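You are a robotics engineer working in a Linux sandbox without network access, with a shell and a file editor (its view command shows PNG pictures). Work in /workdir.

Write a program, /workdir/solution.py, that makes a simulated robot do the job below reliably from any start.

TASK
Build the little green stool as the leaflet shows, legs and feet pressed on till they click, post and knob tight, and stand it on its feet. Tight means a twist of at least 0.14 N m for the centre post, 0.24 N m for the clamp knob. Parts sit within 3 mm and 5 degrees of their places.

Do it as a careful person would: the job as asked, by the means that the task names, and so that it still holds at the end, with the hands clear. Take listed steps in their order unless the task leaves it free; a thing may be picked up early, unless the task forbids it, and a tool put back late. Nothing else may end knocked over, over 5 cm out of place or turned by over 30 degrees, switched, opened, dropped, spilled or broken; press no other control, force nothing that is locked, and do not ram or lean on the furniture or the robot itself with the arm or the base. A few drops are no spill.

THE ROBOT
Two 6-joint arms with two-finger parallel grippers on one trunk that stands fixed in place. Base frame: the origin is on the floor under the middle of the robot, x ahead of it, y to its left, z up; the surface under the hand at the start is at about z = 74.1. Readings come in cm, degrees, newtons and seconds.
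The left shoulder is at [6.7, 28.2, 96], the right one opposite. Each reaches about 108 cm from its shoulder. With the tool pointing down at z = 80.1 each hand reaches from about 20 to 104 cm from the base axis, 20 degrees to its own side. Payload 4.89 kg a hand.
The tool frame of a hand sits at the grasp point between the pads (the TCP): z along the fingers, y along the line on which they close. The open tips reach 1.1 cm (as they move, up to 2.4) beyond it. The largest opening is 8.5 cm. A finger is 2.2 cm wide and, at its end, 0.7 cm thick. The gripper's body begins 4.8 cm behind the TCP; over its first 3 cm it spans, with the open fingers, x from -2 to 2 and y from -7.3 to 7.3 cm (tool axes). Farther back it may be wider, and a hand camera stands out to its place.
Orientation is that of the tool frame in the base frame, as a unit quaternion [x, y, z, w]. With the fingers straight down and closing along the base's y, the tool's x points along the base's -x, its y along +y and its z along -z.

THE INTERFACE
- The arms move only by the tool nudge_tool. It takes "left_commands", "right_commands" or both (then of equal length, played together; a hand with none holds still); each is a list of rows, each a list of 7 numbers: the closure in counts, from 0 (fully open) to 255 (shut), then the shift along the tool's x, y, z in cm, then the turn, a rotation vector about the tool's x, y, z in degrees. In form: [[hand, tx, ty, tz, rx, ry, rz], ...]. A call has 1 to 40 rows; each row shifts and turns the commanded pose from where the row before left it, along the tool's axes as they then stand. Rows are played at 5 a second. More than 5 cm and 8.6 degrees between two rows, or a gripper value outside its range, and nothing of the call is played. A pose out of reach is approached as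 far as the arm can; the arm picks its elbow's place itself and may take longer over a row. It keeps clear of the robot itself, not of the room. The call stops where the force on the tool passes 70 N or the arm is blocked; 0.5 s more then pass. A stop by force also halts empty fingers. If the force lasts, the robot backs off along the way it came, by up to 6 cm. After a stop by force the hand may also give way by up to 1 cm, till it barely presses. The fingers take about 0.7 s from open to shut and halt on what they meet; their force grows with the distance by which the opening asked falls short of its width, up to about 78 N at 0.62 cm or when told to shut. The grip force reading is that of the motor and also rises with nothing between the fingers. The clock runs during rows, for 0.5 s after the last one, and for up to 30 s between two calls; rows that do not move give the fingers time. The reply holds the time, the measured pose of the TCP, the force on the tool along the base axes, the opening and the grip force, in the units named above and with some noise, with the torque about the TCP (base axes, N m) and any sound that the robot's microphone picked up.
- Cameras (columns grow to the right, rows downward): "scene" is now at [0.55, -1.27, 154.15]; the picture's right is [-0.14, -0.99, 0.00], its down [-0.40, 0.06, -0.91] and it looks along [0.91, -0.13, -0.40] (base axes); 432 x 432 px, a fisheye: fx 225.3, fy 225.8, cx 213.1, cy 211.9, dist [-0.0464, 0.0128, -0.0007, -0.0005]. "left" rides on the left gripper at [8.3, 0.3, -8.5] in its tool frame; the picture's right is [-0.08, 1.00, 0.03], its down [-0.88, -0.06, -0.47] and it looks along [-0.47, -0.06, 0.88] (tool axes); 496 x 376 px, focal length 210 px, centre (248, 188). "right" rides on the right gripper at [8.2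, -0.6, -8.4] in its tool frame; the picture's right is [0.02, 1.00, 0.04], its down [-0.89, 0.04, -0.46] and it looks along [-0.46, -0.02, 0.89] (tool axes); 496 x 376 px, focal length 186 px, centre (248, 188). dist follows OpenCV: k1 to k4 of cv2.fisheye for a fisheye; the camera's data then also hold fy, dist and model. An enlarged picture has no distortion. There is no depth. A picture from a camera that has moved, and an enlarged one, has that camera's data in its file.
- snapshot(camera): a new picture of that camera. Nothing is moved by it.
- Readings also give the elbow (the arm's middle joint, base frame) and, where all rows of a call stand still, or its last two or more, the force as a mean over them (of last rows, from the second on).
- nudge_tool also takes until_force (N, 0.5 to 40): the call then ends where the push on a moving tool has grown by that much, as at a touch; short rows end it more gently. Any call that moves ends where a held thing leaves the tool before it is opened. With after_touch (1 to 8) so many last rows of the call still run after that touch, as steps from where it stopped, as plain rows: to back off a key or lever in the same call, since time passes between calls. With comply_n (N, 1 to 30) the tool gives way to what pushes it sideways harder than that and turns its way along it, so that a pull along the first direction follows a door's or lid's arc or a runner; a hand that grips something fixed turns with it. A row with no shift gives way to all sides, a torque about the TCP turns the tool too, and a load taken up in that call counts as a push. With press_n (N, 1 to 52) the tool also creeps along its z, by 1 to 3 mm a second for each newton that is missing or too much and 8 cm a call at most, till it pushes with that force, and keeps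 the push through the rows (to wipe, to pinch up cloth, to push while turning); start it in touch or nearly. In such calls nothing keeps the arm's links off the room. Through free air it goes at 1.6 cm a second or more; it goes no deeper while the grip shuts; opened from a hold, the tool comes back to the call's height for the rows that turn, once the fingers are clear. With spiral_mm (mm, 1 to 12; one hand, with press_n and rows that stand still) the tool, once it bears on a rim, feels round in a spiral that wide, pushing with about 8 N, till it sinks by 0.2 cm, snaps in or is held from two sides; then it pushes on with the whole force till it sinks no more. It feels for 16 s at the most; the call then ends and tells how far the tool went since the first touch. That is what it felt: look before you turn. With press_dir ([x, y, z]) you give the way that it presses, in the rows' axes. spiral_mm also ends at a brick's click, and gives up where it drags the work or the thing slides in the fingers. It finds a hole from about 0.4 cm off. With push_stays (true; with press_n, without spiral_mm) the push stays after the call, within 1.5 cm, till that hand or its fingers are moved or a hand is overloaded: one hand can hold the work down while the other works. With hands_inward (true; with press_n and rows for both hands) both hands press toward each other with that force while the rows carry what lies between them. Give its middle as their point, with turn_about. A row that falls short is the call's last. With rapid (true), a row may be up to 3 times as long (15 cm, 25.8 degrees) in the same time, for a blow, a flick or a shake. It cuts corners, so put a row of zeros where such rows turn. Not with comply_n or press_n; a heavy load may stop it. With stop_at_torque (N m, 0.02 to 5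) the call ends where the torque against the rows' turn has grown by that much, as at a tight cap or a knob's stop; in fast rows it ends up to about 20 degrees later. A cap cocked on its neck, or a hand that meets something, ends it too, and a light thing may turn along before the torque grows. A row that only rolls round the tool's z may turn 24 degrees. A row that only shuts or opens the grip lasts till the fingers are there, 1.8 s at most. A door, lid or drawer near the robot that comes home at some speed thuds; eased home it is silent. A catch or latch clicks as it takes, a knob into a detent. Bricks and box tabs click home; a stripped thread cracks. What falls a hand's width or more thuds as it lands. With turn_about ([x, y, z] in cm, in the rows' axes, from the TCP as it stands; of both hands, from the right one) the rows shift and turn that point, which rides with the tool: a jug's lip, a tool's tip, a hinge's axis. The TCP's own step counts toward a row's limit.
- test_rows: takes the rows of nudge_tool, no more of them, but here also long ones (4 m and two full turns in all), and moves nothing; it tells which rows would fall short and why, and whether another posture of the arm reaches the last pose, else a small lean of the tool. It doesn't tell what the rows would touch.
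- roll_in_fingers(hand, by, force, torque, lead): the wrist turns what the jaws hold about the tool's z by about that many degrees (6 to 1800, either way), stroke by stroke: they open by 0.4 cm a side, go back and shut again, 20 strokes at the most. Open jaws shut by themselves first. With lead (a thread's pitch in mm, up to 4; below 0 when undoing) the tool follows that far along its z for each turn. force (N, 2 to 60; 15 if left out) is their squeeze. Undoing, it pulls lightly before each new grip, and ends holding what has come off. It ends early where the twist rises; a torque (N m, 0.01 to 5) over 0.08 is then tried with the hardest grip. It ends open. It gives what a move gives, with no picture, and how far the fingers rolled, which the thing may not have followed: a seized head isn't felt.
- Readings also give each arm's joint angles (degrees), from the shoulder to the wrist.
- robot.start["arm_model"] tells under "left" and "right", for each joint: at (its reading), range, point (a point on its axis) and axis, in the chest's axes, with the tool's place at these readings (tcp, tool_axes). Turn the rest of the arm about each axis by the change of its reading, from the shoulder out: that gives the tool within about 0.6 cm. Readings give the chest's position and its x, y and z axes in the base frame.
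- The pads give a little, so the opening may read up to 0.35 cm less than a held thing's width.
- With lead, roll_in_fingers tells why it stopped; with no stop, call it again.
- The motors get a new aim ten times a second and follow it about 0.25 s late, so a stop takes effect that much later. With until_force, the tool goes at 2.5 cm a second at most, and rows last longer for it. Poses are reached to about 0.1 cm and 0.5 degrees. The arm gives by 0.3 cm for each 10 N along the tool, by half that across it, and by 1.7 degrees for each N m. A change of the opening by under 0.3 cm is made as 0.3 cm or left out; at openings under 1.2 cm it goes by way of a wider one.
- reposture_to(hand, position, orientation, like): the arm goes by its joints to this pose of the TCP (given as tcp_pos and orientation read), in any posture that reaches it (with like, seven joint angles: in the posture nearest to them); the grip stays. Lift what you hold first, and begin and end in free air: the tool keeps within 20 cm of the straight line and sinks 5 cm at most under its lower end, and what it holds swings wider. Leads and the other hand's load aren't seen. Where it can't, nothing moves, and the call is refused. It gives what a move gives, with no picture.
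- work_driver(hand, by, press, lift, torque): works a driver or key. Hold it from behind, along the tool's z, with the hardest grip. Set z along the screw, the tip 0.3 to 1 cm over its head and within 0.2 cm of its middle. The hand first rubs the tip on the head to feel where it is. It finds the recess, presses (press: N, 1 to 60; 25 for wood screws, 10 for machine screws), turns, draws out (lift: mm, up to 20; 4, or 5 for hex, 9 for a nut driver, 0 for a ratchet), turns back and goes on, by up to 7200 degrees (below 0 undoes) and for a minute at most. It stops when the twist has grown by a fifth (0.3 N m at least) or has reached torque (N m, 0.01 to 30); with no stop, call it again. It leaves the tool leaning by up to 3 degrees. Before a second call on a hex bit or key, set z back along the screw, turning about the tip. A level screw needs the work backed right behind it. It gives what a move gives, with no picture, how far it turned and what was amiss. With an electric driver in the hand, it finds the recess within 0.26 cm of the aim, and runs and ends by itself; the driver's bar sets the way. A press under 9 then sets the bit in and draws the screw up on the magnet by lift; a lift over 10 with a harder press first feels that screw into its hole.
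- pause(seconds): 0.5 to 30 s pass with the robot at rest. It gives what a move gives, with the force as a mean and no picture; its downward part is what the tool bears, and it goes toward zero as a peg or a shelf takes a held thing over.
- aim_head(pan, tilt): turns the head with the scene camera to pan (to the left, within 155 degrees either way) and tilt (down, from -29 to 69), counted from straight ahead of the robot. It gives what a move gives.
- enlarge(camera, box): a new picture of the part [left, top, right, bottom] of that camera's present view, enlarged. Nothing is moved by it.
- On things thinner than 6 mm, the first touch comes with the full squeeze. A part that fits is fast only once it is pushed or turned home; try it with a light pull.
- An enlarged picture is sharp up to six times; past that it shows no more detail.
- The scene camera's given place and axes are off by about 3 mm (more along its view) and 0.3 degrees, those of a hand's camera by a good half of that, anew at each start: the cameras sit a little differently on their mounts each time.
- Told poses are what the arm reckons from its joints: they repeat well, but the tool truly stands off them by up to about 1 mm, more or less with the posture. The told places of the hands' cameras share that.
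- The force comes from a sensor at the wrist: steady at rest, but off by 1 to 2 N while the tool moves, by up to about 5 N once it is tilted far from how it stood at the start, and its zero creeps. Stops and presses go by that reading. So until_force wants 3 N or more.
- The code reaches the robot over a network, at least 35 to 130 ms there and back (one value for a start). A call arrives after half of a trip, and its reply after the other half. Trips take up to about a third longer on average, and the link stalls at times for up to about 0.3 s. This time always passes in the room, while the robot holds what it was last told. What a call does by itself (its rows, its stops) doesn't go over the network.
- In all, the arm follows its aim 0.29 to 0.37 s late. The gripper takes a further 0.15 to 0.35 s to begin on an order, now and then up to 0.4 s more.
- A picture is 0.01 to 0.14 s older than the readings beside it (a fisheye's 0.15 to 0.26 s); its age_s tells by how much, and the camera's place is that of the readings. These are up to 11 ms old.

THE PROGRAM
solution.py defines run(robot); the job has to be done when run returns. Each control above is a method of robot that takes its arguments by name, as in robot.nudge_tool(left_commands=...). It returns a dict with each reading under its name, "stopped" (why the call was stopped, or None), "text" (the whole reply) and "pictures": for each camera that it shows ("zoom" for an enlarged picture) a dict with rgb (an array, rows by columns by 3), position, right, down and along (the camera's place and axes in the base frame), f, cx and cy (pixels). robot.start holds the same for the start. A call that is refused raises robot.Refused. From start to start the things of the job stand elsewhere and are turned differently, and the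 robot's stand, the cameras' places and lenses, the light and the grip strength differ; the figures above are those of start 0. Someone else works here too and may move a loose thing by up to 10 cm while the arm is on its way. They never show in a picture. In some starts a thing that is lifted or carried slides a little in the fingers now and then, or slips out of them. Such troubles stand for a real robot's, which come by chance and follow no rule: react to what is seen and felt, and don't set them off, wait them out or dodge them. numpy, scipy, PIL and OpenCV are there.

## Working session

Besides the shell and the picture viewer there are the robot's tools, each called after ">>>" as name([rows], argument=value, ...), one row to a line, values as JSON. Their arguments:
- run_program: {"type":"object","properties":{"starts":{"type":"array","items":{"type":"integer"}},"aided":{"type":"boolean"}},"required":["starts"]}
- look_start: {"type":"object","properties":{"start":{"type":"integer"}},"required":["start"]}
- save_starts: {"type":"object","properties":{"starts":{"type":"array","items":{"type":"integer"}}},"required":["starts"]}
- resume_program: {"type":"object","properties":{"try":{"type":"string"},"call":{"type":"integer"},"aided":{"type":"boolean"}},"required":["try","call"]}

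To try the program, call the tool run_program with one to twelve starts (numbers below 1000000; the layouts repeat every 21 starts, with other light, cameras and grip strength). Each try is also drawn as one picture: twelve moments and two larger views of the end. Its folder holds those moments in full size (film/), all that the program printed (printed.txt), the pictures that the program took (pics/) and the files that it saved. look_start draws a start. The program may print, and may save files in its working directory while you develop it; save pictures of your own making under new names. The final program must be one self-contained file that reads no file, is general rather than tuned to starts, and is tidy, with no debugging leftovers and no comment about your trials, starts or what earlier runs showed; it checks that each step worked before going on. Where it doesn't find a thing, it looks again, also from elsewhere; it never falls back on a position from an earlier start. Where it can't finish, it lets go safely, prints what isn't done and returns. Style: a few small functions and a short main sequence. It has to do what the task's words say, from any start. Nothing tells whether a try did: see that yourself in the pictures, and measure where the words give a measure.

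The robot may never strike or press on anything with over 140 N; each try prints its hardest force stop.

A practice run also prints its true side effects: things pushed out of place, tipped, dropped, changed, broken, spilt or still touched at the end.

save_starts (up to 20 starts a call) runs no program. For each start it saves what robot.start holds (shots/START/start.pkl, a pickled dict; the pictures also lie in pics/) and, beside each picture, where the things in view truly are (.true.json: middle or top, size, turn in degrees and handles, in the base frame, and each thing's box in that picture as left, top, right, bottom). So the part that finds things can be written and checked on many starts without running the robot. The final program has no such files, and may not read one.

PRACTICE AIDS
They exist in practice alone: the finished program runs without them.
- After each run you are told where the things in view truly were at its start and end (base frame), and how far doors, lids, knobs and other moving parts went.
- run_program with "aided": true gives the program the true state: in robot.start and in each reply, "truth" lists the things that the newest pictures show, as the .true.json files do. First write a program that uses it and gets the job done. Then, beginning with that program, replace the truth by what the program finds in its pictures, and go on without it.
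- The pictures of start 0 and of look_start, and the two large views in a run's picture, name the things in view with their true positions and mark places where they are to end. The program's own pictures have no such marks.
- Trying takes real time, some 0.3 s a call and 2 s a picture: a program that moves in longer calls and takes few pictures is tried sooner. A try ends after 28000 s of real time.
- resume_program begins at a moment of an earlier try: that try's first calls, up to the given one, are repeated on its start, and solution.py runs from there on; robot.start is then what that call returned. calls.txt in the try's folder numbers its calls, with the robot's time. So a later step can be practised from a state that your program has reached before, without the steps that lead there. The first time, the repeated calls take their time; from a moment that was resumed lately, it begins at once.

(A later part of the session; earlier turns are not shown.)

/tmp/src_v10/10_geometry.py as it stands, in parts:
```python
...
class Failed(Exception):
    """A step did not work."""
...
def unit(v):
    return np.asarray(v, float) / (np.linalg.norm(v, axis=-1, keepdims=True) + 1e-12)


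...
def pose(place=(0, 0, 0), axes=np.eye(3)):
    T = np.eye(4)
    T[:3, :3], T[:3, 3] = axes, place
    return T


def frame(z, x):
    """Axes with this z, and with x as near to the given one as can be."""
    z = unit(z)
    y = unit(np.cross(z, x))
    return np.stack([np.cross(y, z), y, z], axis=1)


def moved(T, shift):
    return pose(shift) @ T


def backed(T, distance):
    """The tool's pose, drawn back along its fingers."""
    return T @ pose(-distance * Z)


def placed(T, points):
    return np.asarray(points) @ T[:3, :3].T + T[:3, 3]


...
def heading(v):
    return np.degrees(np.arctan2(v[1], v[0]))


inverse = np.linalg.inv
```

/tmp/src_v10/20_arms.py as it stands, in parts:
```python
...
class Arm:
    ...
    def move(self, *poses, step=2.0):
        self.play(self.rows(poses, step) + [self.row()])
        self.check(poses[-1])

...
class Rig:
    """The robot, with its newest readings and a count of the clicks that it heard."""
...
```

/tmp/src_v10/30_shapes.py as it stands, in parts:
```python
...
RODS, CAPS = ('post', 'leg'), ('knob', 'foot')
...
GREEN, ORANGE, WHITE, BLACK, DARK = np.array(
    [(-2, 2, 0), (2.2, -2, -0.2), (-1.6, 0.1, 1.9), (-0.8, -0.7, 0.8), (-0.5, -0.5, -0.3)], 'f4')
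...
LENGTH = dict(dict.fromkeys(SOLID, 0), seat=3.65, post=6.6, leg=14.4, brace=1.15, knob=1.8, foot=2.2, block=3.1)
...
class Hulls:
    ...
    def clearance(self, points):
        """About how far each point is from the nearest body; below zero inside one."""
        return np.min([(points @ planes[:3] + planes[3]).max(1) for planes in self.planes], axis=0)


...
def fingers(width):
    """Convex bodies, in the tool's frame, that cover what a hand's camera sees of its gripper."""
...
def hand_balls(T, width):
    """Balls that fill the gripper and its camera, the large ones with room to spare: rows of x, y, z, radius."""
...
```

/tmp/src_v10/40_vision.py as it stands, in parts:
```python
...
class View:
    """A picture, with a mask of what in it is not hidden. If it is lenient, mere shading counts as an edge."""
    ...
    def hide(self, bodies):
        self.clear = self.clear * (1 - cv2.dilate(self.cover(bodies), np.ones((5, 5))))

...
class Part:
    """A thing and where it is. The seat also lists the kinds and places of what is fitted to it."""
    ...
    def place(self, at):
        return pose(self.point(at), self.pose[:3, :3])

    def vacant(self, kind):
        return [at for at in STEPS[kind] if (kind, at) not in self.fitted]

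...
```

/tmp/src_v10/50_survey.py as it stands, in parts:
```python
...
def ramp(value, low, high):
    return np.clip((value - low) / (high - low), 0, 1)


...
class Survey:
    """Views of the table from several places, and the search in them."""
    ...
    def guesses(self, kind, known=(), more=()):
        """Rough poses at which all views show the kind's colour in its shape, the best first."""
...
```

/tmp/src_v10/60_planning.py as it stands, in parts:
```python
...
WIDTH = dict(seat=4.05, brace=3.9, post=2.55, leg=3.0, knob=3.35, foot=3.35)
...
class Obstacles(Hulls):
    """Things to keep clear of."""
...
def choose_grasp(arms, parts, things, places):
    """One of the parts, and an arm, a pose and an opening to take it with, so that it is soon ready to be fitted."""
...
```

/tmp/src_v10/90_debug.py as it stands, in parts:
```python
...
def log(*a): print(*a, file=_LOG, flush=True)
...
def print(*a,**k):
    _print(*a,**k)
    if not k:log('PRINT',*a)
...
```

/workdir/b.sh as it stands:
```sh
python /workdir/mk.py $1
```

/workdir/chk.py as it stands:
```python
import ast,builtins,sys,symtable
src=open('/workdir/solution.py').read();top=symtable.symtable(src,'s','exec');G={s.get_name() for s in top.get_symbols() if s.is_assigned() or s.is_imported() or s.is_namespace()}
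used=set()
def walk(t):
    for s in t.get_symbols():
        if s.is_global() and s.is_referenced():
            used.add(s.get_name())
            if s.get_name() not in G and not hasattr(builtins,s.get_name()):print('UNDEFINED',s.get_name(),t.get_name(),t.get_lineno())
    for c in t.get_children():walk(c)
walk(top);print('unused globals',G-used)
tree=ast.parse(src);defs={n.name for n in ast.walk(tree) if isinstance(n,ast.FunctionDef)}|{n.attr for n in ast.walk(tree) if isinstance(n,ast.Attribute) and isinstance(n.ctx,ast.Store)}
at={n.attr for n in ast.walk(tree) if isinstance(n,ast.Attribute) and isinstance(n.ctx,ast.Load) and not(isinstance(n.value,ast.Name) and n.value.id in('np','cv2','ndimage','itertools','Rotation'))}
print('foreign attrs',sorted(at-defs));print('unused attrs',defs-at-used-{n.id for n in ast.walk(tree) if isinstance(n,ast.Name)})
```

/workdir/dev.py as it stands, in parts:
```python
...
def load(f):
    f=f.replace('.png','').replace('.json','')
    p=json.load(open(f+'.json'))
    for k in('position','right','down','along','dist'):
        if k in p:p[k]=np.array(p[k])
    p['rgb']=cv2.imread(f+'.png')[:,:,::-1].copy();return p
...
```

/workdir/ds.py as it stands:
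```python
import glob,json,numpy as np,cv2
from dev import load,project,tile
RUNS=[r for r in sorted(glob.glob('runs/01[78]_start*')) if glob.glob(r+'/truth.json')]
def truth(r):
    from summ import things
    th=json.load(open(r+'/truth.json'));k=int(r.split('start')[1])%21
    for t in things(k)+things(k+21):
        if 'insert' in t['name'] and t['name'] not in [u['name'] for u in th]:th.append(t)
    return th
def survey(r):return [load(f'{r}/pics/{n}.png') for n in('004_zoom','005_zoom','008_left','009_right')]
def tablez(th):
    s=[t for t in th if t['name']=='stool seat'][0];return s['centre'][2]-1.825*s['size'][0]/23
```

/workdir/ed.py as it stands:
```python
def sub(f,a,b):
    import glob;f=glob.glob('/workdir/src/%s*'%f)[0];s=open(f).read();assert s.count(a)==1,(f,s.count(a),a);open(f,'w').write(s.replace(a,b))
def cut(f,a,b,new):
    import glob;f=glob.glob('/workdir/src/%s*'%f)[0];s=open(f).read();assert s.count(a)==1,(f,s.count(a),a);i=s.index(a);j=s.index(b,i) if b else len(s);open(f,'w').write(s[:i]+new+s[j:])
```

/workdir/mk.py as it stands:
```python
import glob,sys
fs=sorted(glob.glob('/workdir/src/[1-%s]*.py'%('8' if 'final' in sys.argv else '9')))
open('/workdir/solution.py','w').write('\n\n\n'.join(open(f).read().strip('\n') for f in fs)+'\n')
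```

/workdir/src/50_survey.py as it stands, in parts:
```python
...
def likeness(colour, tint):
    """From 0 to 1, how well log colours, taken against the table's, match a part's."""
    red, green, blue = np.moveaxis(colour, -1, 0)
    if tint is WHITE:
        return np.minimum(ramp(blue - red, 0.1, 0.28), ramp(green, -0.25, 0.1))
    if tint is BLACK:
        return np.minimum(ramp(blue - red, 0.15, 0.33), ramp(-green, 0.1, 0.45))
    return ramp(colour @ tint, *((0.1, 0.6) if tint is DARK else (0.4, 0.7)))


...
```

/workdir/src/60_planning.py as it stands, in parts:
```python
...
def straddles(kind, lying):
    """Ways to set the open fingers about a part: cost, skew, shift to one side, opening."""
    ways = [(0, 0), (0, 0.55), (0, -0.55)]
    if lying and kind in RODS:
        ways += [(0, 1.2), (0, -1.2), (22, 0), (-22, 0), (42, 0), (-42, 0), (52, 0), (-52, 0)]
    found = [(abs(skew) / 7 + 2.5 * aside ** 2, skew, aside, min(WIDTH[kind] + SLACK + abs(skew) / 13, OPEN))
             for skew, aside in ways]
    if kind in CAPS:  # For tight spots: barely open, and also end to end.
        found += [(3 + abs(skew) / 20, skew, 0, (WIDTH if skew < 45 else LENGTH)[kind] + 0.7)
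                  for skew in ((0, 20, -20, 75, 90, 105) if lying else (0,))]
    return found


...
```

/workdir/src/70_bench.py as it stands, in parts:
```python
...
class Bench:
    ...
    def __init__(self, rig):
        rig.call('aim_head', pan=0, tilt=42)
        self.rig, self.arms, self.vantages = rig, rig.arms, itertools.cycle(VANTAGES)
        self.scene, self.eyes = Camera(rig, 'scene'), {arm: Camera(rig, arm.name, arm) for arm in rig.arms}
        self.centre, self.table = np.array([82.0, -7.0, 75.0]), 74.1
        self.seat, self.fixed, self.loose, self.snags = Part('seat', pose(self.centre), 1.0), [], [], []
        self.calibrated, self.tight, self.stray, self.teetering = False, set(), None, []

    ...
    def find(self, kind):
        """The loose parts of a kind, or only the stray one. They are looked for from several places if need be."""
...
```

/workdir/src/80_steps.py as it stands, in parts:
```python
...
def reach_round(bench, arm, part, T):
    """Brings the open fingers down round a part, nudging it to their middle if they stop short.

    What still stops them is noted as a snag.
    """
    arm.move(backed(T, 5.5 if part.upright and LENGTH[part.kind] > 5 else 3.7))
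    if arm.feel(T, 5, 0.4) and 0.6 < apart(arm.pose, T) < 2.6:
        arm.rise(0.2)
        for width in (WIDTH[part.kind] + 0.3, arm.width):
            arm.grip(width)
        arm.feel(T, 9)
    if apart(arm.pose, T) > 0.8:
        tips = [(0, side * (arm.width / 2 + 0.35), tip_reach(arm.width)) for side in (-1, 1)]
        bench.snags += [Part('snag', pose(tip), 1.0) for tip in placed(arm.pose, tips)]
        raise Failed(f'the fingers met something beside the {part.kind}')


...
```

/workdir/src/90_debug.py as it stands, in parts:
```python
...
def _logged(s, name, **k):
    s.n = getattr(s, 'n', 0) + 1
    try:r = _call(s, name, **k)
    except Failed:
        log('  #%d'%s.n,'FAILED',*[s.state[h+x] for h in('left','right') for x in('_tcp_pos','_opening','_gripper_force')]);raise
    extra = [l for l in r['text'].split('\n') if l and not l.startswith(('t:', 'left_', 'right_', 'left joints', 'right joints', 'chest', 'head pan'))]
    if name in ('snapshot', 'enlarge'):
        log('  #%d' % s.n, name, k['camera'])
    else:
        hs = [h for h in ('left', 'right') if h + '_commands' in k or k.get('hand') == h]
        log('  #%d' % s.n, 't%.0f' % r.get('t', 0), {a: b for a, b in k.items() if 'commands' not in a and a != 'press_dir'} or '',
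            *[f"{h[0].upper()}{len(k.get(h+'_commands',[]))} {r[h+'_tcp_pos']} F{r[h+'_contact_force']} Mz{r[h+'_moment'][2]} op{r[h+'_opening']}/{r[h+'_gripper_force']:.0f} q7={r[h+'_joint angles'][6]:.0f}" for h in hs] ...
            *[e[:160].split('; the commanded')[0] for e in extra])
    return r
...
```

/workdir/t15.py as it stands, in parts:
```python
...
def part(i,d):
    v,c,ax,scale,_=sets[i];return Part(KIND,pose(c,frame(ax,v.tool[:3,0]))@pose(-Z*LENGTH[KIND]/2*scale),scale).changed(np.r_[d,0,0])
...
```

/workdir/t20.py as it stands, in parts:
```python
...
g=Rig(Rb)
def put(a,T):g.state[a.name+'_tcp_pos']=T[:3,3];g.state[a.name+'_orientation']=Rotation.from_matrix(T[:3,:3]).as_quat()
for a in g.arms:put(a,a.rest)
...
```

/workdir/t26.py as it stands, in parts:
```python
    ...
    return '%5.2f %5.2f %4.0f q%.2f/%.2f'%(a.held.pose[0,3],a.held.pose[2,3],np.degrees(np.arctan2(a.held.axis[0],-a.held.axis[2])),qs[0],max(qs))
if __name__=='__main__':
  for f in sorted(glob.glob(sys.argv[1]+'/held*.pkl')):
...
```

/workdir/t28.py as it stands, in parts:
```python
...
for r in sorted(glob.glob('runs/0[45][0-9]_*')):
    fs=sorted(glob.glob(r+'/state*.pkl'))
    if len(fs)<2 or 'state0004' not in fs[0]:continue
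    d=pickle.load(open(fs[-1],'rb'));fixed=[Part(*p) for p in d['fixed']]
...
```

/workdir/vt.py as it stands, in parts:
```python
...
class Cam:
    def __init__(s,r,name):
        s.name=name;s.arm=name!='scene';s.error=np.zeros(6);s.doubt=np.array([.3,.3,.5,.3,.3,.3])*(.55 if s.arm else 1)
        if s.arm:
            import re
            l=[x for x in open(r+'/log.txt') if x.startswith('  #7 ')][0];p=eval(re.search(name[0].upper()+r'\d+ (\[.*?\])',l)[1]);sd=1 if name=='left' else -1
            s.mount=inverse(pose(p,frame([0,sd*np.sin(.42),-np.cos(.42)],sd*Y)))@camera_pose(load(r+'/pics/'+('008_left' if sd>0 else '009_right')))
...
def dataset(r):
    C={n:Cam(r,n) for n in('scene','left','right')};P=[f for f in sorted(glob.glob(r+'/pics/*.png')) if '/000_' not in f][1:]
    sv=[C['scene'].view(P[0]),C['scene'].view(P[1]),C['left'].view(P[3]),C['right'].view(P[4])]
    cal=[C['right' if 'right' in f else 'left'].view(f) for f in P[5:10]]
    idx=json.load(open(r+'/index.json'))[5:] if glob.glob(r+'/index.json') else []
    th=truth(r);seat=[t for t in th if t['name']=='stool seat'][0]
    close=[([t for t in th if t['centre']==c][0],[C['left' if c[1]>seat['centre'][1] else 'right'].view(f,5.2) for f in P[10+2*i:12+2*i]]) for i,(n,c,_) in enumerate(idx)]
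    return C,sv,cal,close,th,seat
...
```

View /tmp/m.png

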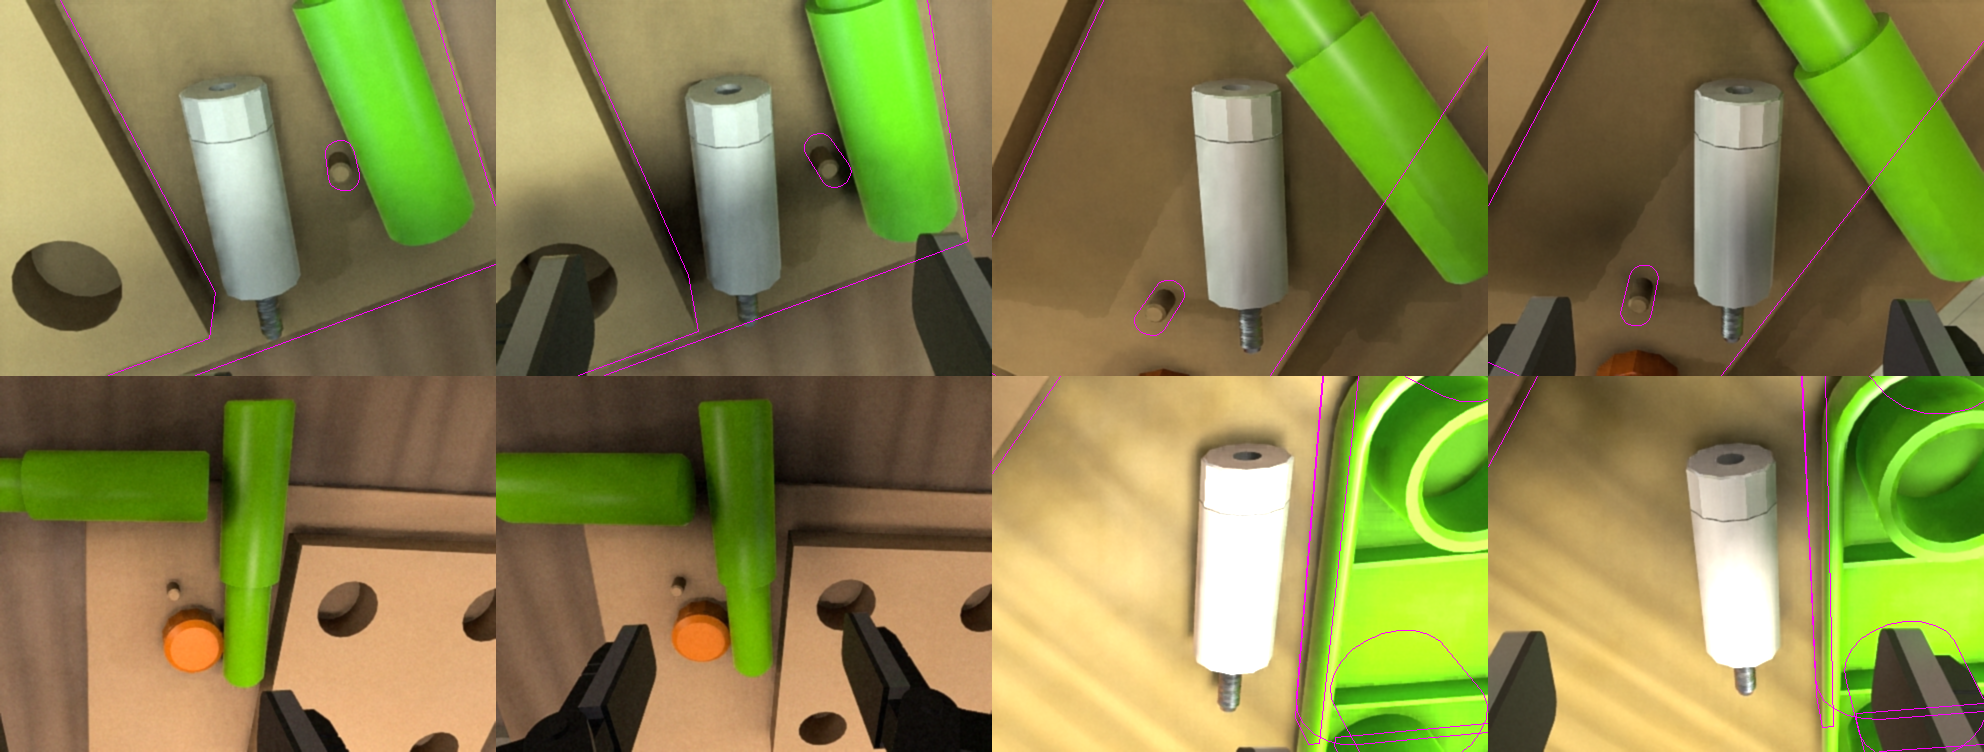

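```bash
cd /workdir && ls runs/056_start107/*survey* runs/051_start72/*survey*; python mont.py /tmp/m.png 1 1 $(ls runs/056_start107/*survey* | sed -n 2,3p) $(ls runs/051_start72/*survey* | sed -n 2p); sed -n 110,224p src/40_vision.py
```

```text
runs/051_start72/v0028_survey.jpg
runs/051_start72/v0038_survey.jpg
runs/051_start72/v0269_survey.jpg
runs/051_start72/v0289_survey.jpg
runs/051_start72/v0614_survey.jpg
runs/051_start72/v0633_survey.jpg
runs/056_start107/v0029_survey.jpg
runs/056_start107/v0041_survey.jpg
runs/056_start107/v0098_survey.jpg
runs/056_start107/v0166_survey.jpg
runs/056_start107/v0228_survey.jpg
runs/056_start107/v0264_survey.jpg
runs/056_start107/v0630_survey.jpg
runs/056_start107/v0653_survey.jpg
        jump = (colour[:, :-6] + colour[:, 1:-5] - colour[:, 5:-1] - colour[:, 6:]) / 2
        tint = unit(jump) if self.lenient else np.broadcast_to(TINT[part.kind], jump.shape)
        drop = (jump * tint).sum(2) * clear[:, :-6] * clear[:, 6:]
        lengths = np.linalg.norm(rgb[:, 2:] - rgb[:, :-2], axis=2)[:, 2:-2]
        best = (lengths ** 0.3 * np.clip(drop, 0, 1.5) * np.exp(-0.5 * (steps[3:-3] / span) ** 2)).argmax(1)
        near = rgb[each[:, None], best[:, None] + np.arange(7)]
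        level = (near * tint[each, best, None] / (near[:, -1:] + 8)).sum(2)
        falls = np.maximum(-np.diff(level, axis=1), 1e-6) ** 2
        offset = steps[best + 3] + falls @ np.arange(-2.5, 3) / falls.sum(1)
        return points, normals, pixels + normals * offset[:, None], np.clip(4 * drop[each, best] - 0.8, 0, 1)


class Part:
    """A thing and where it is. The seat also lists the kinds and places of what is fitted to it."""

    def __init__(self, kind, T, scale, fitted=()):
        self.kind, self.pose, self.scale, self.fitted, self.quality = kind, T, scale, fitted, 0.0

    @property
    def axis(self):
        return self.pose[:3, 2]

    @property
    def upright(self):
        return abs(self.axis[2]) > 0.75

    @property
    def middle(self):
        return self.point(Z * LENGTH[self.kind] / 2)

    @property
    def centre(self):
        """The middle of the thing together with what is fitted to it."""
        return self.point(Z * max([LENGTH[self.kind]] + [at[2] + LENGTH[kind] for kind, at in self.fitted]) / 2)

    @property
    def due(self):
        """The kind that is to be fitted next."""
        return next(filter(self.vacant, STEPS), None)

    def point(self, local):
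        return placed(self.pose, self.scale * np.asarray(local))

    def place(self, at):
        return pose(self.point(at), self.pose[:3, :3])

    def vacant(self, kind):
        return [at for at in STEPS[kind] if (kind, at) not in self.fitted]

    def fittings(self):
        return [Part(kind, self.place(at), self.scale) for kind, at in self.fitted]

    def bodies(self):
        """The bodies that show in its colour."""
        legs = [part for part in self.fittings() if part.kind == 'leg']
        top = [self.point(SEAT_TOP)] if legs and self.axis[2] < 0.5 else []
        return [part.point(body) for part in [self] + legs for body in SHAPE[part.kind]] + top

    def trim(self):
        """The bodies of other colours that are fitted to it."""
        return [body for part in self.fittings() if part.kind != 'leg' for body in part.solids()]

    def solids(self):
        return [part.point(body) for part in [self] + self.fittings() for body in SOLID[part.kind]]

    def at(self, T):
        return Part(self.kind, T, self.scale, self.fitted)

    def carried(self, T):
        return self.at(T @ self.pose)

    def reversed(self):
        return self.at(self.pose @ pose(Z * LENGTH[self.kind] * self.scale, turn(X, 180)))

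    def changed(self, change):
        about = Z * LENGTH[self.kind] / 2 * self.scale
        return Part(self.kind, nudged(self.pose, change, about), self.scale + change[6], self.fitted)


def fit(part, views, doubt, reach=1.0, calibrate=False):
    """The part, moved till its outline lies on the views' edges.

    doubt tells how far off its shifts and turns may be, in its own axes. With calibrate,
    the part's size and the cameras' errors are found too.
    """
    cameras = list({view.camera: None for view in views}) if calibrate else []
    doubt = np.concatenate([doubt, [0.03 * calibrate]] + [camera.doubt for camera in cameras])
    state = np.concatenate([np.zeros(7)] + [camera.error / camera.doubt for camera in cameras])
    free = np.eye(len(state))[doubt > 0]

    def misses(state):
        change = state * doubt
        guess, errors = part.changed(change), dict(zip(cameras, change[7:].reshape(-1, 6)))
        return np.concatenate([
            ((view.project(guess.point(local), errors.get(view.camera)) - found) * normals).sum(1) / blur
            for view, local, normals, found, blur in matches])

    for span in np.geomspace(reach, 0.2, 6):
        guess, matches, weights = part.changed(state * doubt), [], []
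        for view in views:
            points, normals, found, weight = view.edges(guess, span)
            blur = 0.6 + 0.04 * view.focal / np.linalg.norm(guess.middle - view.told[:3, 3])
            matches.append((view, placed(inverse(guess.pose), points) / guess.scale, normals, found, blur))
            weights.extend(weight)
        for _ in range(2):
            miss = misses(state)
            trust = 0.3 * np.array(weights) / (1 + (miss * 0.15 / span) ** 2) ** 2
            J = np.stack([misses(state + 1e-3 * step) - miss for step in free]) / 1e-3
            state = state - np.linalg.solve(J * trust @ J.T + np.eye(len(J)), J * trust @ miss + free @ state) @ free
        for camera, error in zip(cameras, (state * doubt)[7:].reshape(-1, 6)):
            camera.error = error
    result = part.changed(state * doubt)
    result.quality = np.sum(weights * np.exp(-(misses(state) / 1.5) ** 2)) / max(len(weights), 30)
    return result
```

View /tmp/m.png

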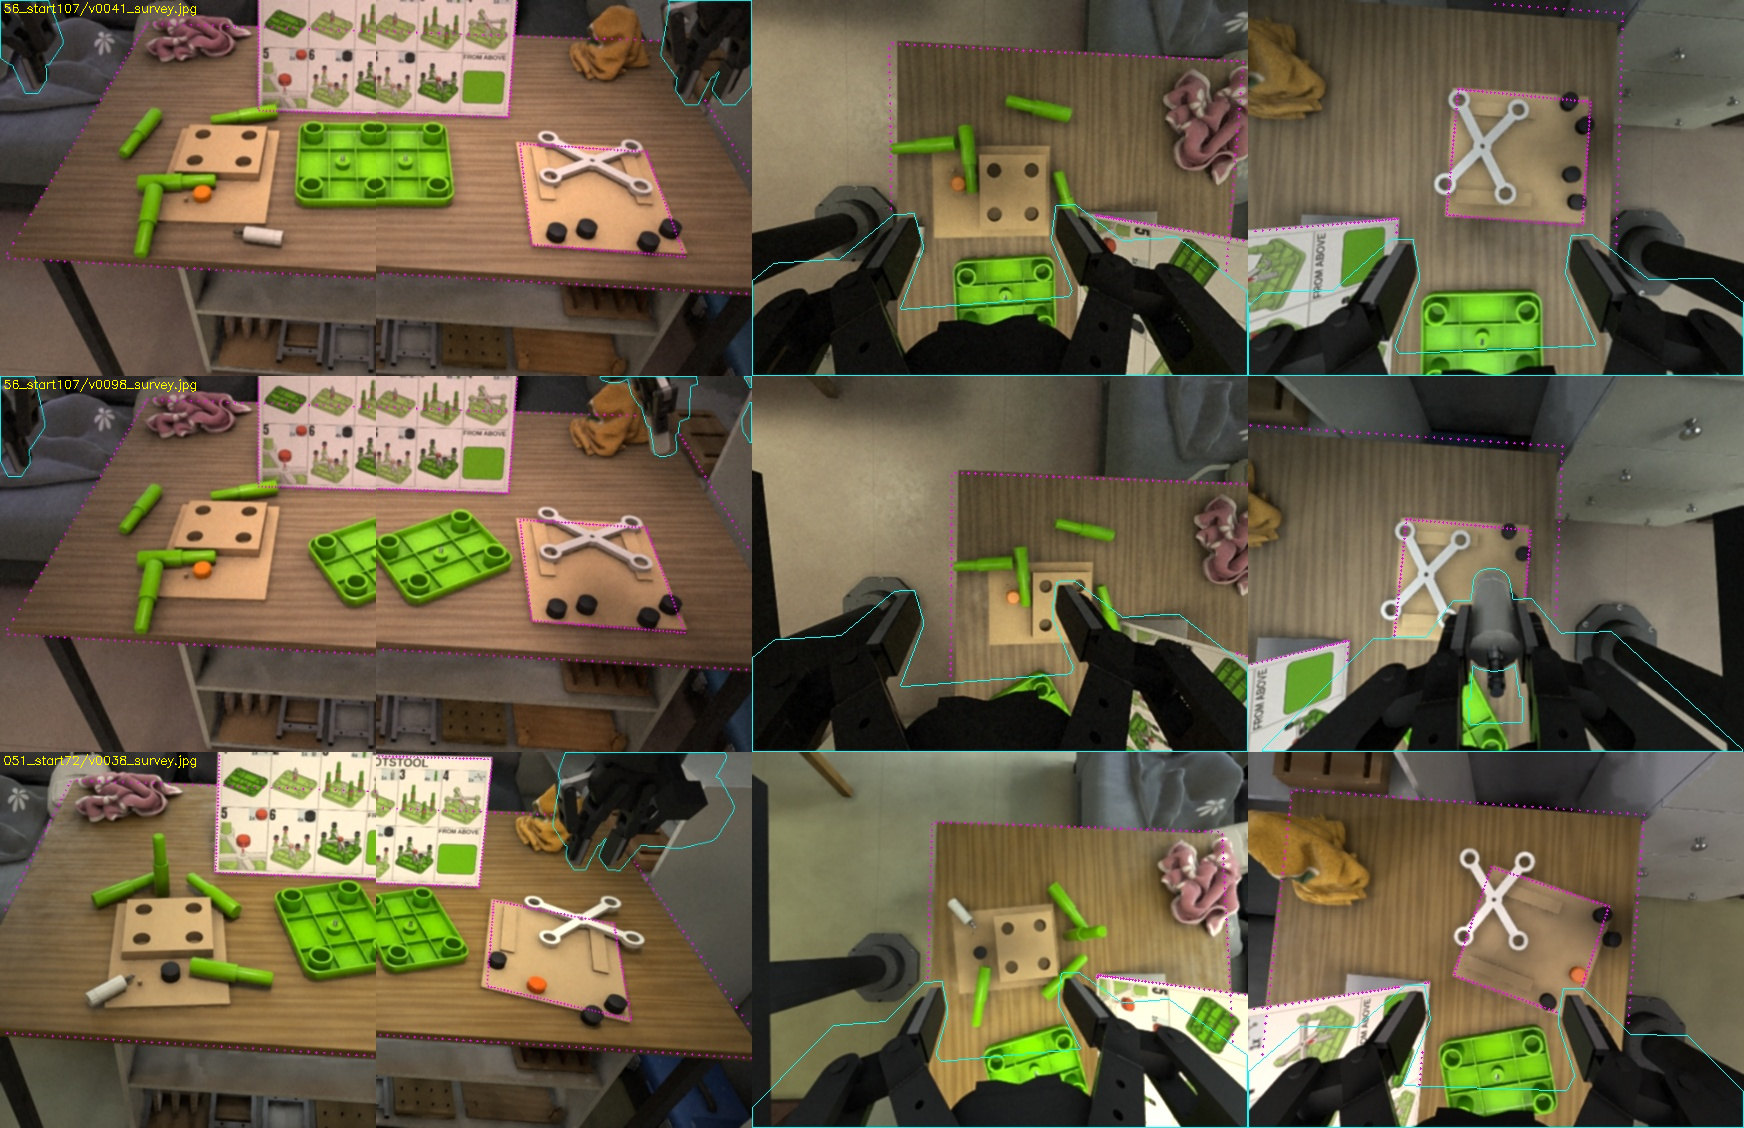

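```bash
cd /workdir && cat > t29.py <<'E'
from vt import *
import pickle,re,os
MOUNT=dict(left=pose([8.3,.3,-8.5],np.array([[-.08,1,.03],[-.88,-.06,-.47],[-.47,-.06,.88]]).T),right=pose([8.2,-.6,-8.4],np.array([[.02,1,.04],[-.89,.04,-.46],[-.46,-.02,.89]]).T))
def survey_of(r):
    fs=sorted(glob.glob(r+'/state*.pkl'))
    if len(fs)<2 or 'state0004' not in fs[0]:return
    for f in fs:
        d=pickle.load(open(f,'rb'))
        if d['calibrated']:break
    else:return
    n=int(f[-8:-4]);L=open(r+'/log.txt').read().splitlines()
    shots=[(int(m[1]),m[2]) for l in L for m in [re.match(r'  #(\d+) (?:enlarge|snapshot) (\w+)',l)] if m]
    pics=[f for f in sorted(glob.glob(r+'/pics/*.png')) if '/000_' not in f]
    if len(pics)!=len(shots):return
    sel=[(c,p) for (k,c),p in zip(shots,pics) if k<=n][-4:];views=[]
    for c,p in sel:
        class C:error=d['err'][('scene','left','right').index(c)]
        v=View(load(p[:-4]),C);views.append(v)
        if c!='scene':
            for _ in range(1):v.hide([placed(v.told@inverse(MOUNT[c]),b) for b in fingers(8.5)])
            v.clear=cv2.erode(v.clear,np.ones((15,15)))
    return d,views
if __name__=='__main__':
  old=likeness
  def new(colour,tint):
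    if tint is DARK:return ramp(cv2.morphologyEx(colour@tint,cv2.MORPH_TOPHAT,np.ones((31,31))),0.3,0.8)
    return old(colour,tint)
  for r in sorted(glob.glob(sys.argv[1])):
    s=survey_of(r)
    if not s:continue
    d,views=s;fixed=[Part(*p) for p in d['fixed']];seat=Part(*d['seat']);S=Survey(views,d['table'],seat.scale);S.hide([seat,fixed[0]]);out=[]
    for likeness in (old,new):
        g=S.guesses('block',[fixed[1]]);b=S.find('block',1,[fixed[1]])
        out.append(f"{[round(float(x[0]),2) for x in g[:2]]} "+(f"{placed(inverse(fixed[1].pose),b[0].middle)[:2].round(1)} {heading(b[0].pose[:3,0]):.0f} q{b[0].quality:.2f}" if b else 'NONE'))
    print(r[5:],*out,sep=' | ',flush=True)
E
python t29.py 'runs/05[1356]_*'
```

```text
051_start71 | [0.51, 0.38] [24. 29.] 17 q0.34 | [0.51, 0.38] [24. 29.] 17 q0.34
051_start72 | [0.37, 0.37] NONE | [0.37, 0.37] NONE
051_start73 | [0.56, 0.42] [26.4 30.6] 2 q0.40 | [0.56, 0.42] [26.4 30.6] 2 q0.40
051_start74 | [0.7, 0.35] [25.  33.3] 5 q0.59 | [0.7, 0.35] [25.  33.3] 5 q0.59
051_start75 | [0.49, 0.35] [23.5 31.3] -16 q0.40 | [0.49, 0.35] [23.5 31.3] -16 q0.40
051_start76 | [0.59, 0.42] [23.4 30.2] 3 q0.41 | [0.59, 0.42] [23.4 30.2] 3 q0.41
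051_start77 | [0.64, 0.44] [25.2 30.6] 9 q0.51 | [0.64, 0.44] [25.2 30.6] 9 q0.51
051_start78 | [0.49, 0.31] [22.9 31.3] 5 q0.39 | [0.49, 0.31] [22.9 31.3] 5 q0.39
051_start79 | [0.59, 0.46] [25.7 30.9] -5 q0.45 | [0.59, 0.46] [25.7 30.9] -5 q0.45
051_start80 | [0.63, 0.45] [24.9 30.5] -11 q0.56 | [0.63, 0.45] [24.9 30.5] -11 q0.56
051_start81 | [0.64, 0.47] [24.6 30. ] -1 q0.50 | [0.64, 0.47] [24.6 30. ] -1 q0.50
051_start82 | [0.56, 0.41] [22.9 29.9] 1 q0.37 | [0.56, 0.41] [22.9 29.9] 1 q0.37
053_start103 | [0.49, 0.4] [22.9 29.8] 1 q0.27 | [0.49, 0.4] [22.9 29.8] 1 q0.27
053_start83 | [0.63, 0.53] [23.3 31.5] 16 q0.49 | [0.63, 0.53] [23.3 31.5] 16 q0.49
053_start84 | [0.53, 0.41] [22.4 28.7] -9 q0.37 | [0.53, 0.41] [22.4 28.7] -9 q0.37
053_start85 | [0.49, 0.46] [23.  29.1] 13 q0.42 | [0.49, 0.46] [23.  29.1] 13 q0.42
053_start86 | [0.48, 0.4] [27.1 29.8] -3 q0.37 | [0.48, 0.4] [27.1 29.8] -3 q0.37
053_start87 | [0.41, 0.37] [25.1 29.8] 4 q0.24 | [0.41, 0.37] [25.1 29.8] 4 q0.24
053_start88 | [0.61, 0.38] [24.1 30.1] 6 q0.53 | [0.61, 0.38] [24.1 30.1] 6 q0.53
053_start89 | [0.6, 0.4] [27.5 29.3] 12 q0.49 | [0.6, 0.4] [27.5 29.3] 12 q0.49
053_start90 | [0.57, 0.41] [27. 30.] -6 q0.46 | [0.57, 0.41] [27. 30.] -6 q0.46
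053_start91 | [0.47, 0.33] [22.2 31.7] 21 q0.31 | [0.47, 0.33] [22.2 31.7] 21 q0.31
053_start92 | [0.53, 0.37] [24.3 28.8] 17 q0.37 | [0.53, 0.37] [24.3 28.8] 17 q0.37
053_start96 | [0.5, 0.38] [24.4 30.9] -16 q0.32 | [0.5, 0.38] [24.4 30.9] -16 q0.32
055_start100 | [0.44, 0.42] [25.4 30. ] -5 q0.33 | [0.44, 0.42] [25.4 30. ] -5 q0.33
055_start84 | [0.55, 0.41] [22.5 28.7] -9 q0.38 | [0.55, 0.41] [22.5 28.7] -9 q0.38
055_start85 | [0.5, 0.45] [24.1 28.3] 13 q0.41 | [0.5, 0.45] [24.1 28.3] 13 q0.41
055_start87 | [0.41, 0.38] [25.1 29.9] 5 q0.25 | [0.41, 0.38] [25.1 29.9] 5 q0.25
055_start91 | [0.44, 0.34] [22.2 31.9] 21 q0.28 | [0.44, 0.34] [22.2 31.9] 21 q0.28
055_start93 | [0.55, 0.37] [24.9 28.8] 2 q0.48 | [0.55, 0.37] [24.9 28.8] 2 q0.48
055_start94 | [0.6, 0.45] [26.3 30.8] 2 q0.39 | [0.6, 0.45] [26.3 30.8] 2 q0.39
055_start95 | [0.68, 0.49] [25.  32.8] 5 q0.56 | [0.68, 0.49] [25.  32.8] 5 q0.56
055_start96 | [0.53, 0.41] [25.1 30.7] -16 q0.38 | [0.53, 0.41] [25.1 30.7] -16 q0.38
055_start97 | [0.58, 0.4] [23.3 30.3] 3 q0.40 | [0.58, 0.4] [23.3 30.3] 3 q0.40
055_start98 | [0.7, 0.44] [25.2 30.5] 9 q0.66 | [0.7, 0.44] [25.2 30.5] 9 q0.66
055_start99 | [0.38, 0.36] [24.5 31.5] 5 q0.24 | [0.38, 0.36] [24.5 31.5] 5 q0.24
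056_start101 | [0.39, 0.38] [25.3 30.4] -11 q0.30 | [0.39, 0.38] [25.3 30.4] -11 q0.30
056_start102 | [0.58, 0.45] [25.1 30.9] -1 q0.45 | [0.58, 0.45] [25.1 30.9] -1 q0.45
056_start104 | [0.66, 0.46] [22.4 31.4] 16 q0.53 | [0.66, 0.46] [22.4 31.4] 16 q0.53
056_start105 | [0.62, 0.43] [23.8 28.5] -9 q0.38 | [0.62, 0.43] [23.8 28.5] -9 q0.38
056_start106 | [0.53, 0.42] [25.  29.4] 13 q0.41 | [0.53, 0.42] [25.  29.4] 13 q0.41
056_start107 | [0.42, 0.41] NONE | [0.42, 0.41] NONE
056_start108 | [0.59, 0.42] [25.1 30. ] 5 q0.46 | [0.59, 0.42] [25.1 30. ] 5 q0.46
056_start109 | [0.66, 0.39] [25.6 31.1] 6 q0.56 | [0.66, 0.39] [25.6 31.1] 6 q0.56
056_start110 | [0.62, 0.43] [27.3 29.5] 12 q0.50 | [0.62, 0.43] [27.3 29.5] 12 q0.50
056_start111 | [0.41, 0.39] [26.  30.2] -6 q0.29 | [0.41, 0.39] [26.  30.2] -6 q0.29
056_start112 | [0.64, 0.43] [23.1 31.7] 21 q0.49 | [0.64, 0.43] [23.1 31.7] 21 q0.49
056_start113 | [0.53, 0.36] [24.7 29. ] 17 q0.35 | [0.53, 0.36] [24.7 29. ] 17 q0.35
```

```bash
cd /workdir && sed -i 's/^import pickle,re,os/import pickle,re,os,vt/; s/for likeness in (old,new):/for vt.likeness in (new,):/' t29.py && python t29.py 'runs/05[1356]_*' | paste - -
```

```text
051_start71 | [0.52, 0.36] [24. 29.] 17 q0.35	051_start72 | [0.58, 0.48] [24.8 29.1] 2 q0.44
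051_start73 | [0.66, 0.4] [26.4 30.6] 2 q0.47	051_start74 | [0.71, 0.36] [25.  33.3] 5 q0.59
051_start75 | [0.6, 0.35] [23.5 31.3] -16 q0.48	051_start76 | [0.57, 0.4] [23.4 30.2] 3 q0.40
051_start77 | [0.58, 0.37] [25.2 30.6] 9 q0.47	051_start78 | [0.6, 0.35] [22.9 31.3] 5 q0.48
051_start79 | [0.65, 0.48] [25.7 30.9] -5 q0.49	051_start80 | [0.71, 0.4] [24.9 30.5] -11 q0.64
051_start81 | [0.66, 0.39] [24.6 30. ] -1 q0.51	051_start82 | [0.6, 0.47] [22.9 29.9] 1 q0.40
053_start103 | [0.47, 0.38] [22.9 29.8] 1 q0.26	053_start83 | [0.7, 0.45] [23.3 31.5] 16 q0.54
053_start84 | [0.52, 0.34] [22.4 28.7] -9 q0.36	053_start85 | [0.67, 0.51] [23.  29.1] 13 q0.57
053_start86 | [0.63, 0.36] [27.1 29.8] -3 q0.48	053_start87 | [0.54, 0.35] [25.1 29.8] 4 q0.34
053_start88 | [0.63, 0.35] [24.1 30.1] 6 q0.55	053_start89 | [0.64, 0.38] [27.5 29.3] 12 q0.51
053_start90 | [0.64, 0.36] [27. 30.] -6 q0.51	053_start91 | [0.57, 0.31] [22.2 31.7] 21 q0.38
053_start92 | [0.61, 0.35] [24.3 28.8] 17 q0.42	053_start96 | [0.57, 0.39] [24.4 30.9] -16 q0.37
055_start100 | [0.64, 0.49] [25.4 30. ] -5 q0.52	055_start84 | [0.54, 0.33] [22.5 28.7] -9 q0.37
055_start85 | [0.67, 0.49] [24.1 28.3] 13 q0.55	055_start87 | [0.54, 0.35] [25.1 29.9] 5 q0.35
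055_start91 | [0.54, 0.3] [22.2 31.9] 21 q0.34	055_start93 | [0.65, 0.5] [24.9 28.8] 2 q0.57
055_start94 | [0.65, 0.49] [26.3 30.8] 2 q0.43	055_start95 | [0.7, 0.41] [25.  32.8] 5 q0.59
055_start96 | [0.59, 0.4] [25.1 30.7] -16 q0.42	055_start97 | [0.59, 0.38] [23.3 30.3] 3 q0.40
055_start98 | [0.72, 0.42] [25.2 30.5] 9 q0.67	055_start99 | [0.57, 0.35] [24.5 31.5] 5 q0.37
056_start101 | [0.6, 0.39] [25.3 30.4] -11 q0.55	056_start102 | [0.67, 0.44] [25.1 30.9] -1 q0.51
056_start104 | [0.67, 0.41] [22.4 31.4] 16 q0.53	056_start105 | [0.52, 0.4] [23.8 28.5] -9 q0.32
056_start106 | [0.64, 0.5] [25.  29.4] 13 q0.49	056_start107 | [0.59, 0.36] [27.6 30.4] -3 q0.41
056_start108 | [0.64, 0.34] [25.1 30. ] 5 q0.50	056_start109 | [0.67, 0.43] [25.6 31.1] 6 q0.57
056_start110 | [0.6, 0.42] [27.3 29.5] 12 q0.48	056_start111 | [0.55, 0.39] [26.  30.2] -6 q0.43
056_start112 | [0.6, 0.41] [23.1 31.7] 21 q0.47	056_start113 | [0.55, 0.35] [24.7 29. ] 17 q0.37
```

```bash
cd /workdir && python - <<'E'
from ed import *
sub('50', """    return ramp(colour @ tint, *((0.1, 0.6) if tint is DARK else (0.4, 0.7)))
""", """    if tint is DARK:  # A hole is darker than what is round it, but not always than the table.
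        return ramp(cv2.morphologyEx(colour @ tint, cv2.MORPH_TOPHAT, np.ones((31, 31))), 0.3, 0.8)
    return ramp(colour @ tint, 0.4, 0.7)
""")
sub('60', """    if kind in CAPS:  # For tight spots: barely open, and also end to end.
        found += [(3 + abs(skew) / 20, skew, 0, (WIDTH if skew < 45 else LENGTH)[kind] + 0.7)
                  for skew in ((0, 20, -20, 75, 90, 105) if lying else (0,))]
""", """    if kind in CAPS + RODS:  # For tight spots: barely open, and also end to end.
        found += [(3 + abs(skew) / 20, skew, 0, (WIDTH if skew < 45 else LENGTH)[kind] + 0.7)
                  for skew in ((0, 20, -20, 75, 90, 105) if lying and kind in CAPS else (0,))]
""")
sub('80', """        raise Failed(f'the fingers met something beside the {part.kind}')
""", """        arm.move(backed(T, 7.5), step=1.2)
        raise Failed(f'the fingers met something beside the {part.kind}')
""")
sub('80', "    What still stops them is noted as a snag.\n", "    What still stops them is noted as a snag, and they go back the way they came.\n")
E
cat > t30.py <<'E'
from vt import *
import pickle,vt
class Rb:start={}
g=Rig(Rb)
def put(a,T):g.state[a.name+'_tcp_pos']=T[:3,3];g.state[a.name+'_orientation']=Rotation.from_matrix(T[:3,:3]).as_quat()
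for a in g.arms:put(a,a.rest)
for r in sorted(glob.glob(sys.argv[1])):
  out=[];seen=set()
  for f in sorted(glob.glob(r+'/state*.pkl')):
    d=pickle.load(open(f,'rb'))
    if not d['calibrated']:continue
    seat=Part(*d['seat']);fixed=[Part(*p) for p in d['fixed']];loose=[Part(*p) for p in d['loose']];k=seat.due
    parts=[p for p in loose if p.kind==k]
    if k not in RODS or not parts or len(seat.fitted) in seen:continue
    seen.add(len(seat.fitted))
    things=fixed+loose+[seat]
    try:p,a,T,w=choose_grasp(g.arms,parts,things,[seat.place(x) for x in seat.vacant(k)])
    except Failed:out.append(k+' NONE');continue
    balls=hand_balls(moved(T,.5*Z),w);m={t:(Obstacles([t]).clearance(balls[:,:3])-balls[:,3]).min() for t in things if t is not p and t.kind!='table'};t=min(m,key=m.get)
    if m[t]<.45 or w<WIDTH[k]+1:out.append(f'{k} w{w:.1f} {t.kind} {m[t]:.2f}')
  print(r[5:],out,flush=True)
E
python t30.py 'runs/05[56]_*'
```

```text
055_start100 []
055_start84 ['leg w4.8 block 0.44']
055_start85 []
055_start87 []
055_start91 []
055_start93 ['leg w4.8 block 0.41']
055_start94 ['leg w4.8 block 0.40']
055_start95 ['leg w4.8 seat 0.40']
055_start96 []
055_start97 []
055_start98 []
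055_start99 ['leg w4.8 block 0.38']
056_start101 ['leg w4.8 block 0.37']
056_start102 ['leg w8.0 block 0.43']
056_start104 []
056_start105 []
056_start106 []
056_start107 []
056_start108 ['post w4.3 seat 0.40']
056_start109 []
056_start110 ['post w4.3 leg 0.12']
056_start111 ['leg w4.8 leg 0.26', 'leg w3.7 block 0.51']
056_start112 []
056_start113 []
```

```bash
cd /workdir && cat > t31.py <<'E'
from t20 import *
part=[p for p in loose if p.kind=='post'][0];mid,ax=np.array(eval(sys.argv[2])),unit(np.array(eval(sys.argv[3])))
part.pose=pose(mid,frame(ax,Z))@pose(-Z*3.3*part.scale)
if len(sys.argv)>4:seat.pose[:2,3]=eval(sys.argv[4])
things=fixed+loose+[seat]
p,a,T,w=choose_grasp(g.arms,[part],things,[seat.place(x) for x in seat.vacant('post')])
def show(T,w):
    print(T[:3,3],T[:3,2],w,[[(t.kind,round(float((Obstacles([t]).clearance(b[:,:3])-b[:,3]).min()),2)) for t in things if t is not part and (Obstacles([t]).clearance(b[:,:3])-b[:,3]).min()<1] for b in (hand_balls(T,w),hand_balls(moved(T,.9*Z),w),hand_balls(moved(T,1.55*Z),w))])
show(T,w);show(T,4.35)
E
python t31.py runs/056_start110/state0040.pkl '[72.55,31.07,75.48]' '[.02,1,-.03]' '[72,-2]'; grep -m2 -E "SEEN post" runs/055_start95/log.txt runs/056_start108/log.txt; ls runs/055_start95/state* runs/056_start108/state* | head -30 | tr '\n' ' '
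```

```text
[72.51 28.97 76.78] [-0.   -0.03 -1.  ] 4.35 [[('table', 0.86), ('block', -0.01), ('leg', 0.17)], [('block', 0.23), ('leg', 0.21)], [('block', 0.23), ('leg', 0.25)]]
[72.51 28.97 76.78] [-0.   -0.03 -1.  ] 4.35 [[('table', 0.86), ('block', -0.01), ('leg', 0.17)], [('block', 0.23), ('leg', 0.21)], [('block', 0.23), ('leg', 0.25)]]
runs/055_start95/log.txt:SEEN post [70.23 27.68 76.51] ax[-0.58  0.81  0.02] q0.90 q2 0.90 
runs/055_start95/log.txt:SEEN post [73.24 30.9  76.46] ax[-1.   -0.07  0.05] q0.77 q2 0.75 
runs/056_start108/log.txt:SEEN post [78.96 -1.61 75.09] ax[-0.71 -0.71  0.01] q0.94 q2 0.97 
runs/056_start108/log.txt:SEEN post [77.77 -0.68 74.97] ax[-0.72 -0.7  -0.02] q0.86 q2 0.86 
runs/055_start95/state0004.pkl runs/055_start95/state0040.pkl runs/055_start95/state0067.pkl runs/055_start95/state0075.pkl runs/055_start95/state0124.pkl runs/055_start95/state0157.pkl runs/055_start95/state0198.pkl runs/055_start95/state0239.pkl runs/055_start95/state0280.pkl runs/055_start95/state0322.pkl runs/055_start95/state0346.pkl runs/055_start95/state0379.pkl runs/055_start95/state0429.pkl runs/055_start95/state0466.pkl runs/055_start95/state0508.pkl runs/055_start95/state0541.pkl runs/055_start95/state0577.pkl runs/055_start95/state0592.pkl runs/055_start95/state0615.pkl runs/055_start95/state0616.pkl runs/056_start108/state0004.pkl runs/056_start108/state0035.pkl runs/056_start108/state0037.pkl runs/056_start108/state0074.pkl runs/056_start108/state0102.pkl runs/056_start108/state0110.pkl runs/056_start108/state0157.pkl runs/056_start108/state0184.pkl runs/056_start108/state0227.pkl runs/056_start108/state0267.pkl 
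```

```bash
cd /workdir && sh b.sh && python chk.py | head -1; awk 'length>120' src/[1-8]*.py; cp -r src /tmp/src_v11; df -h /workdir | tail -1
```

```text
unused globals {'run'}
/dev/vda        252G  8.7G   73G  11% /
```

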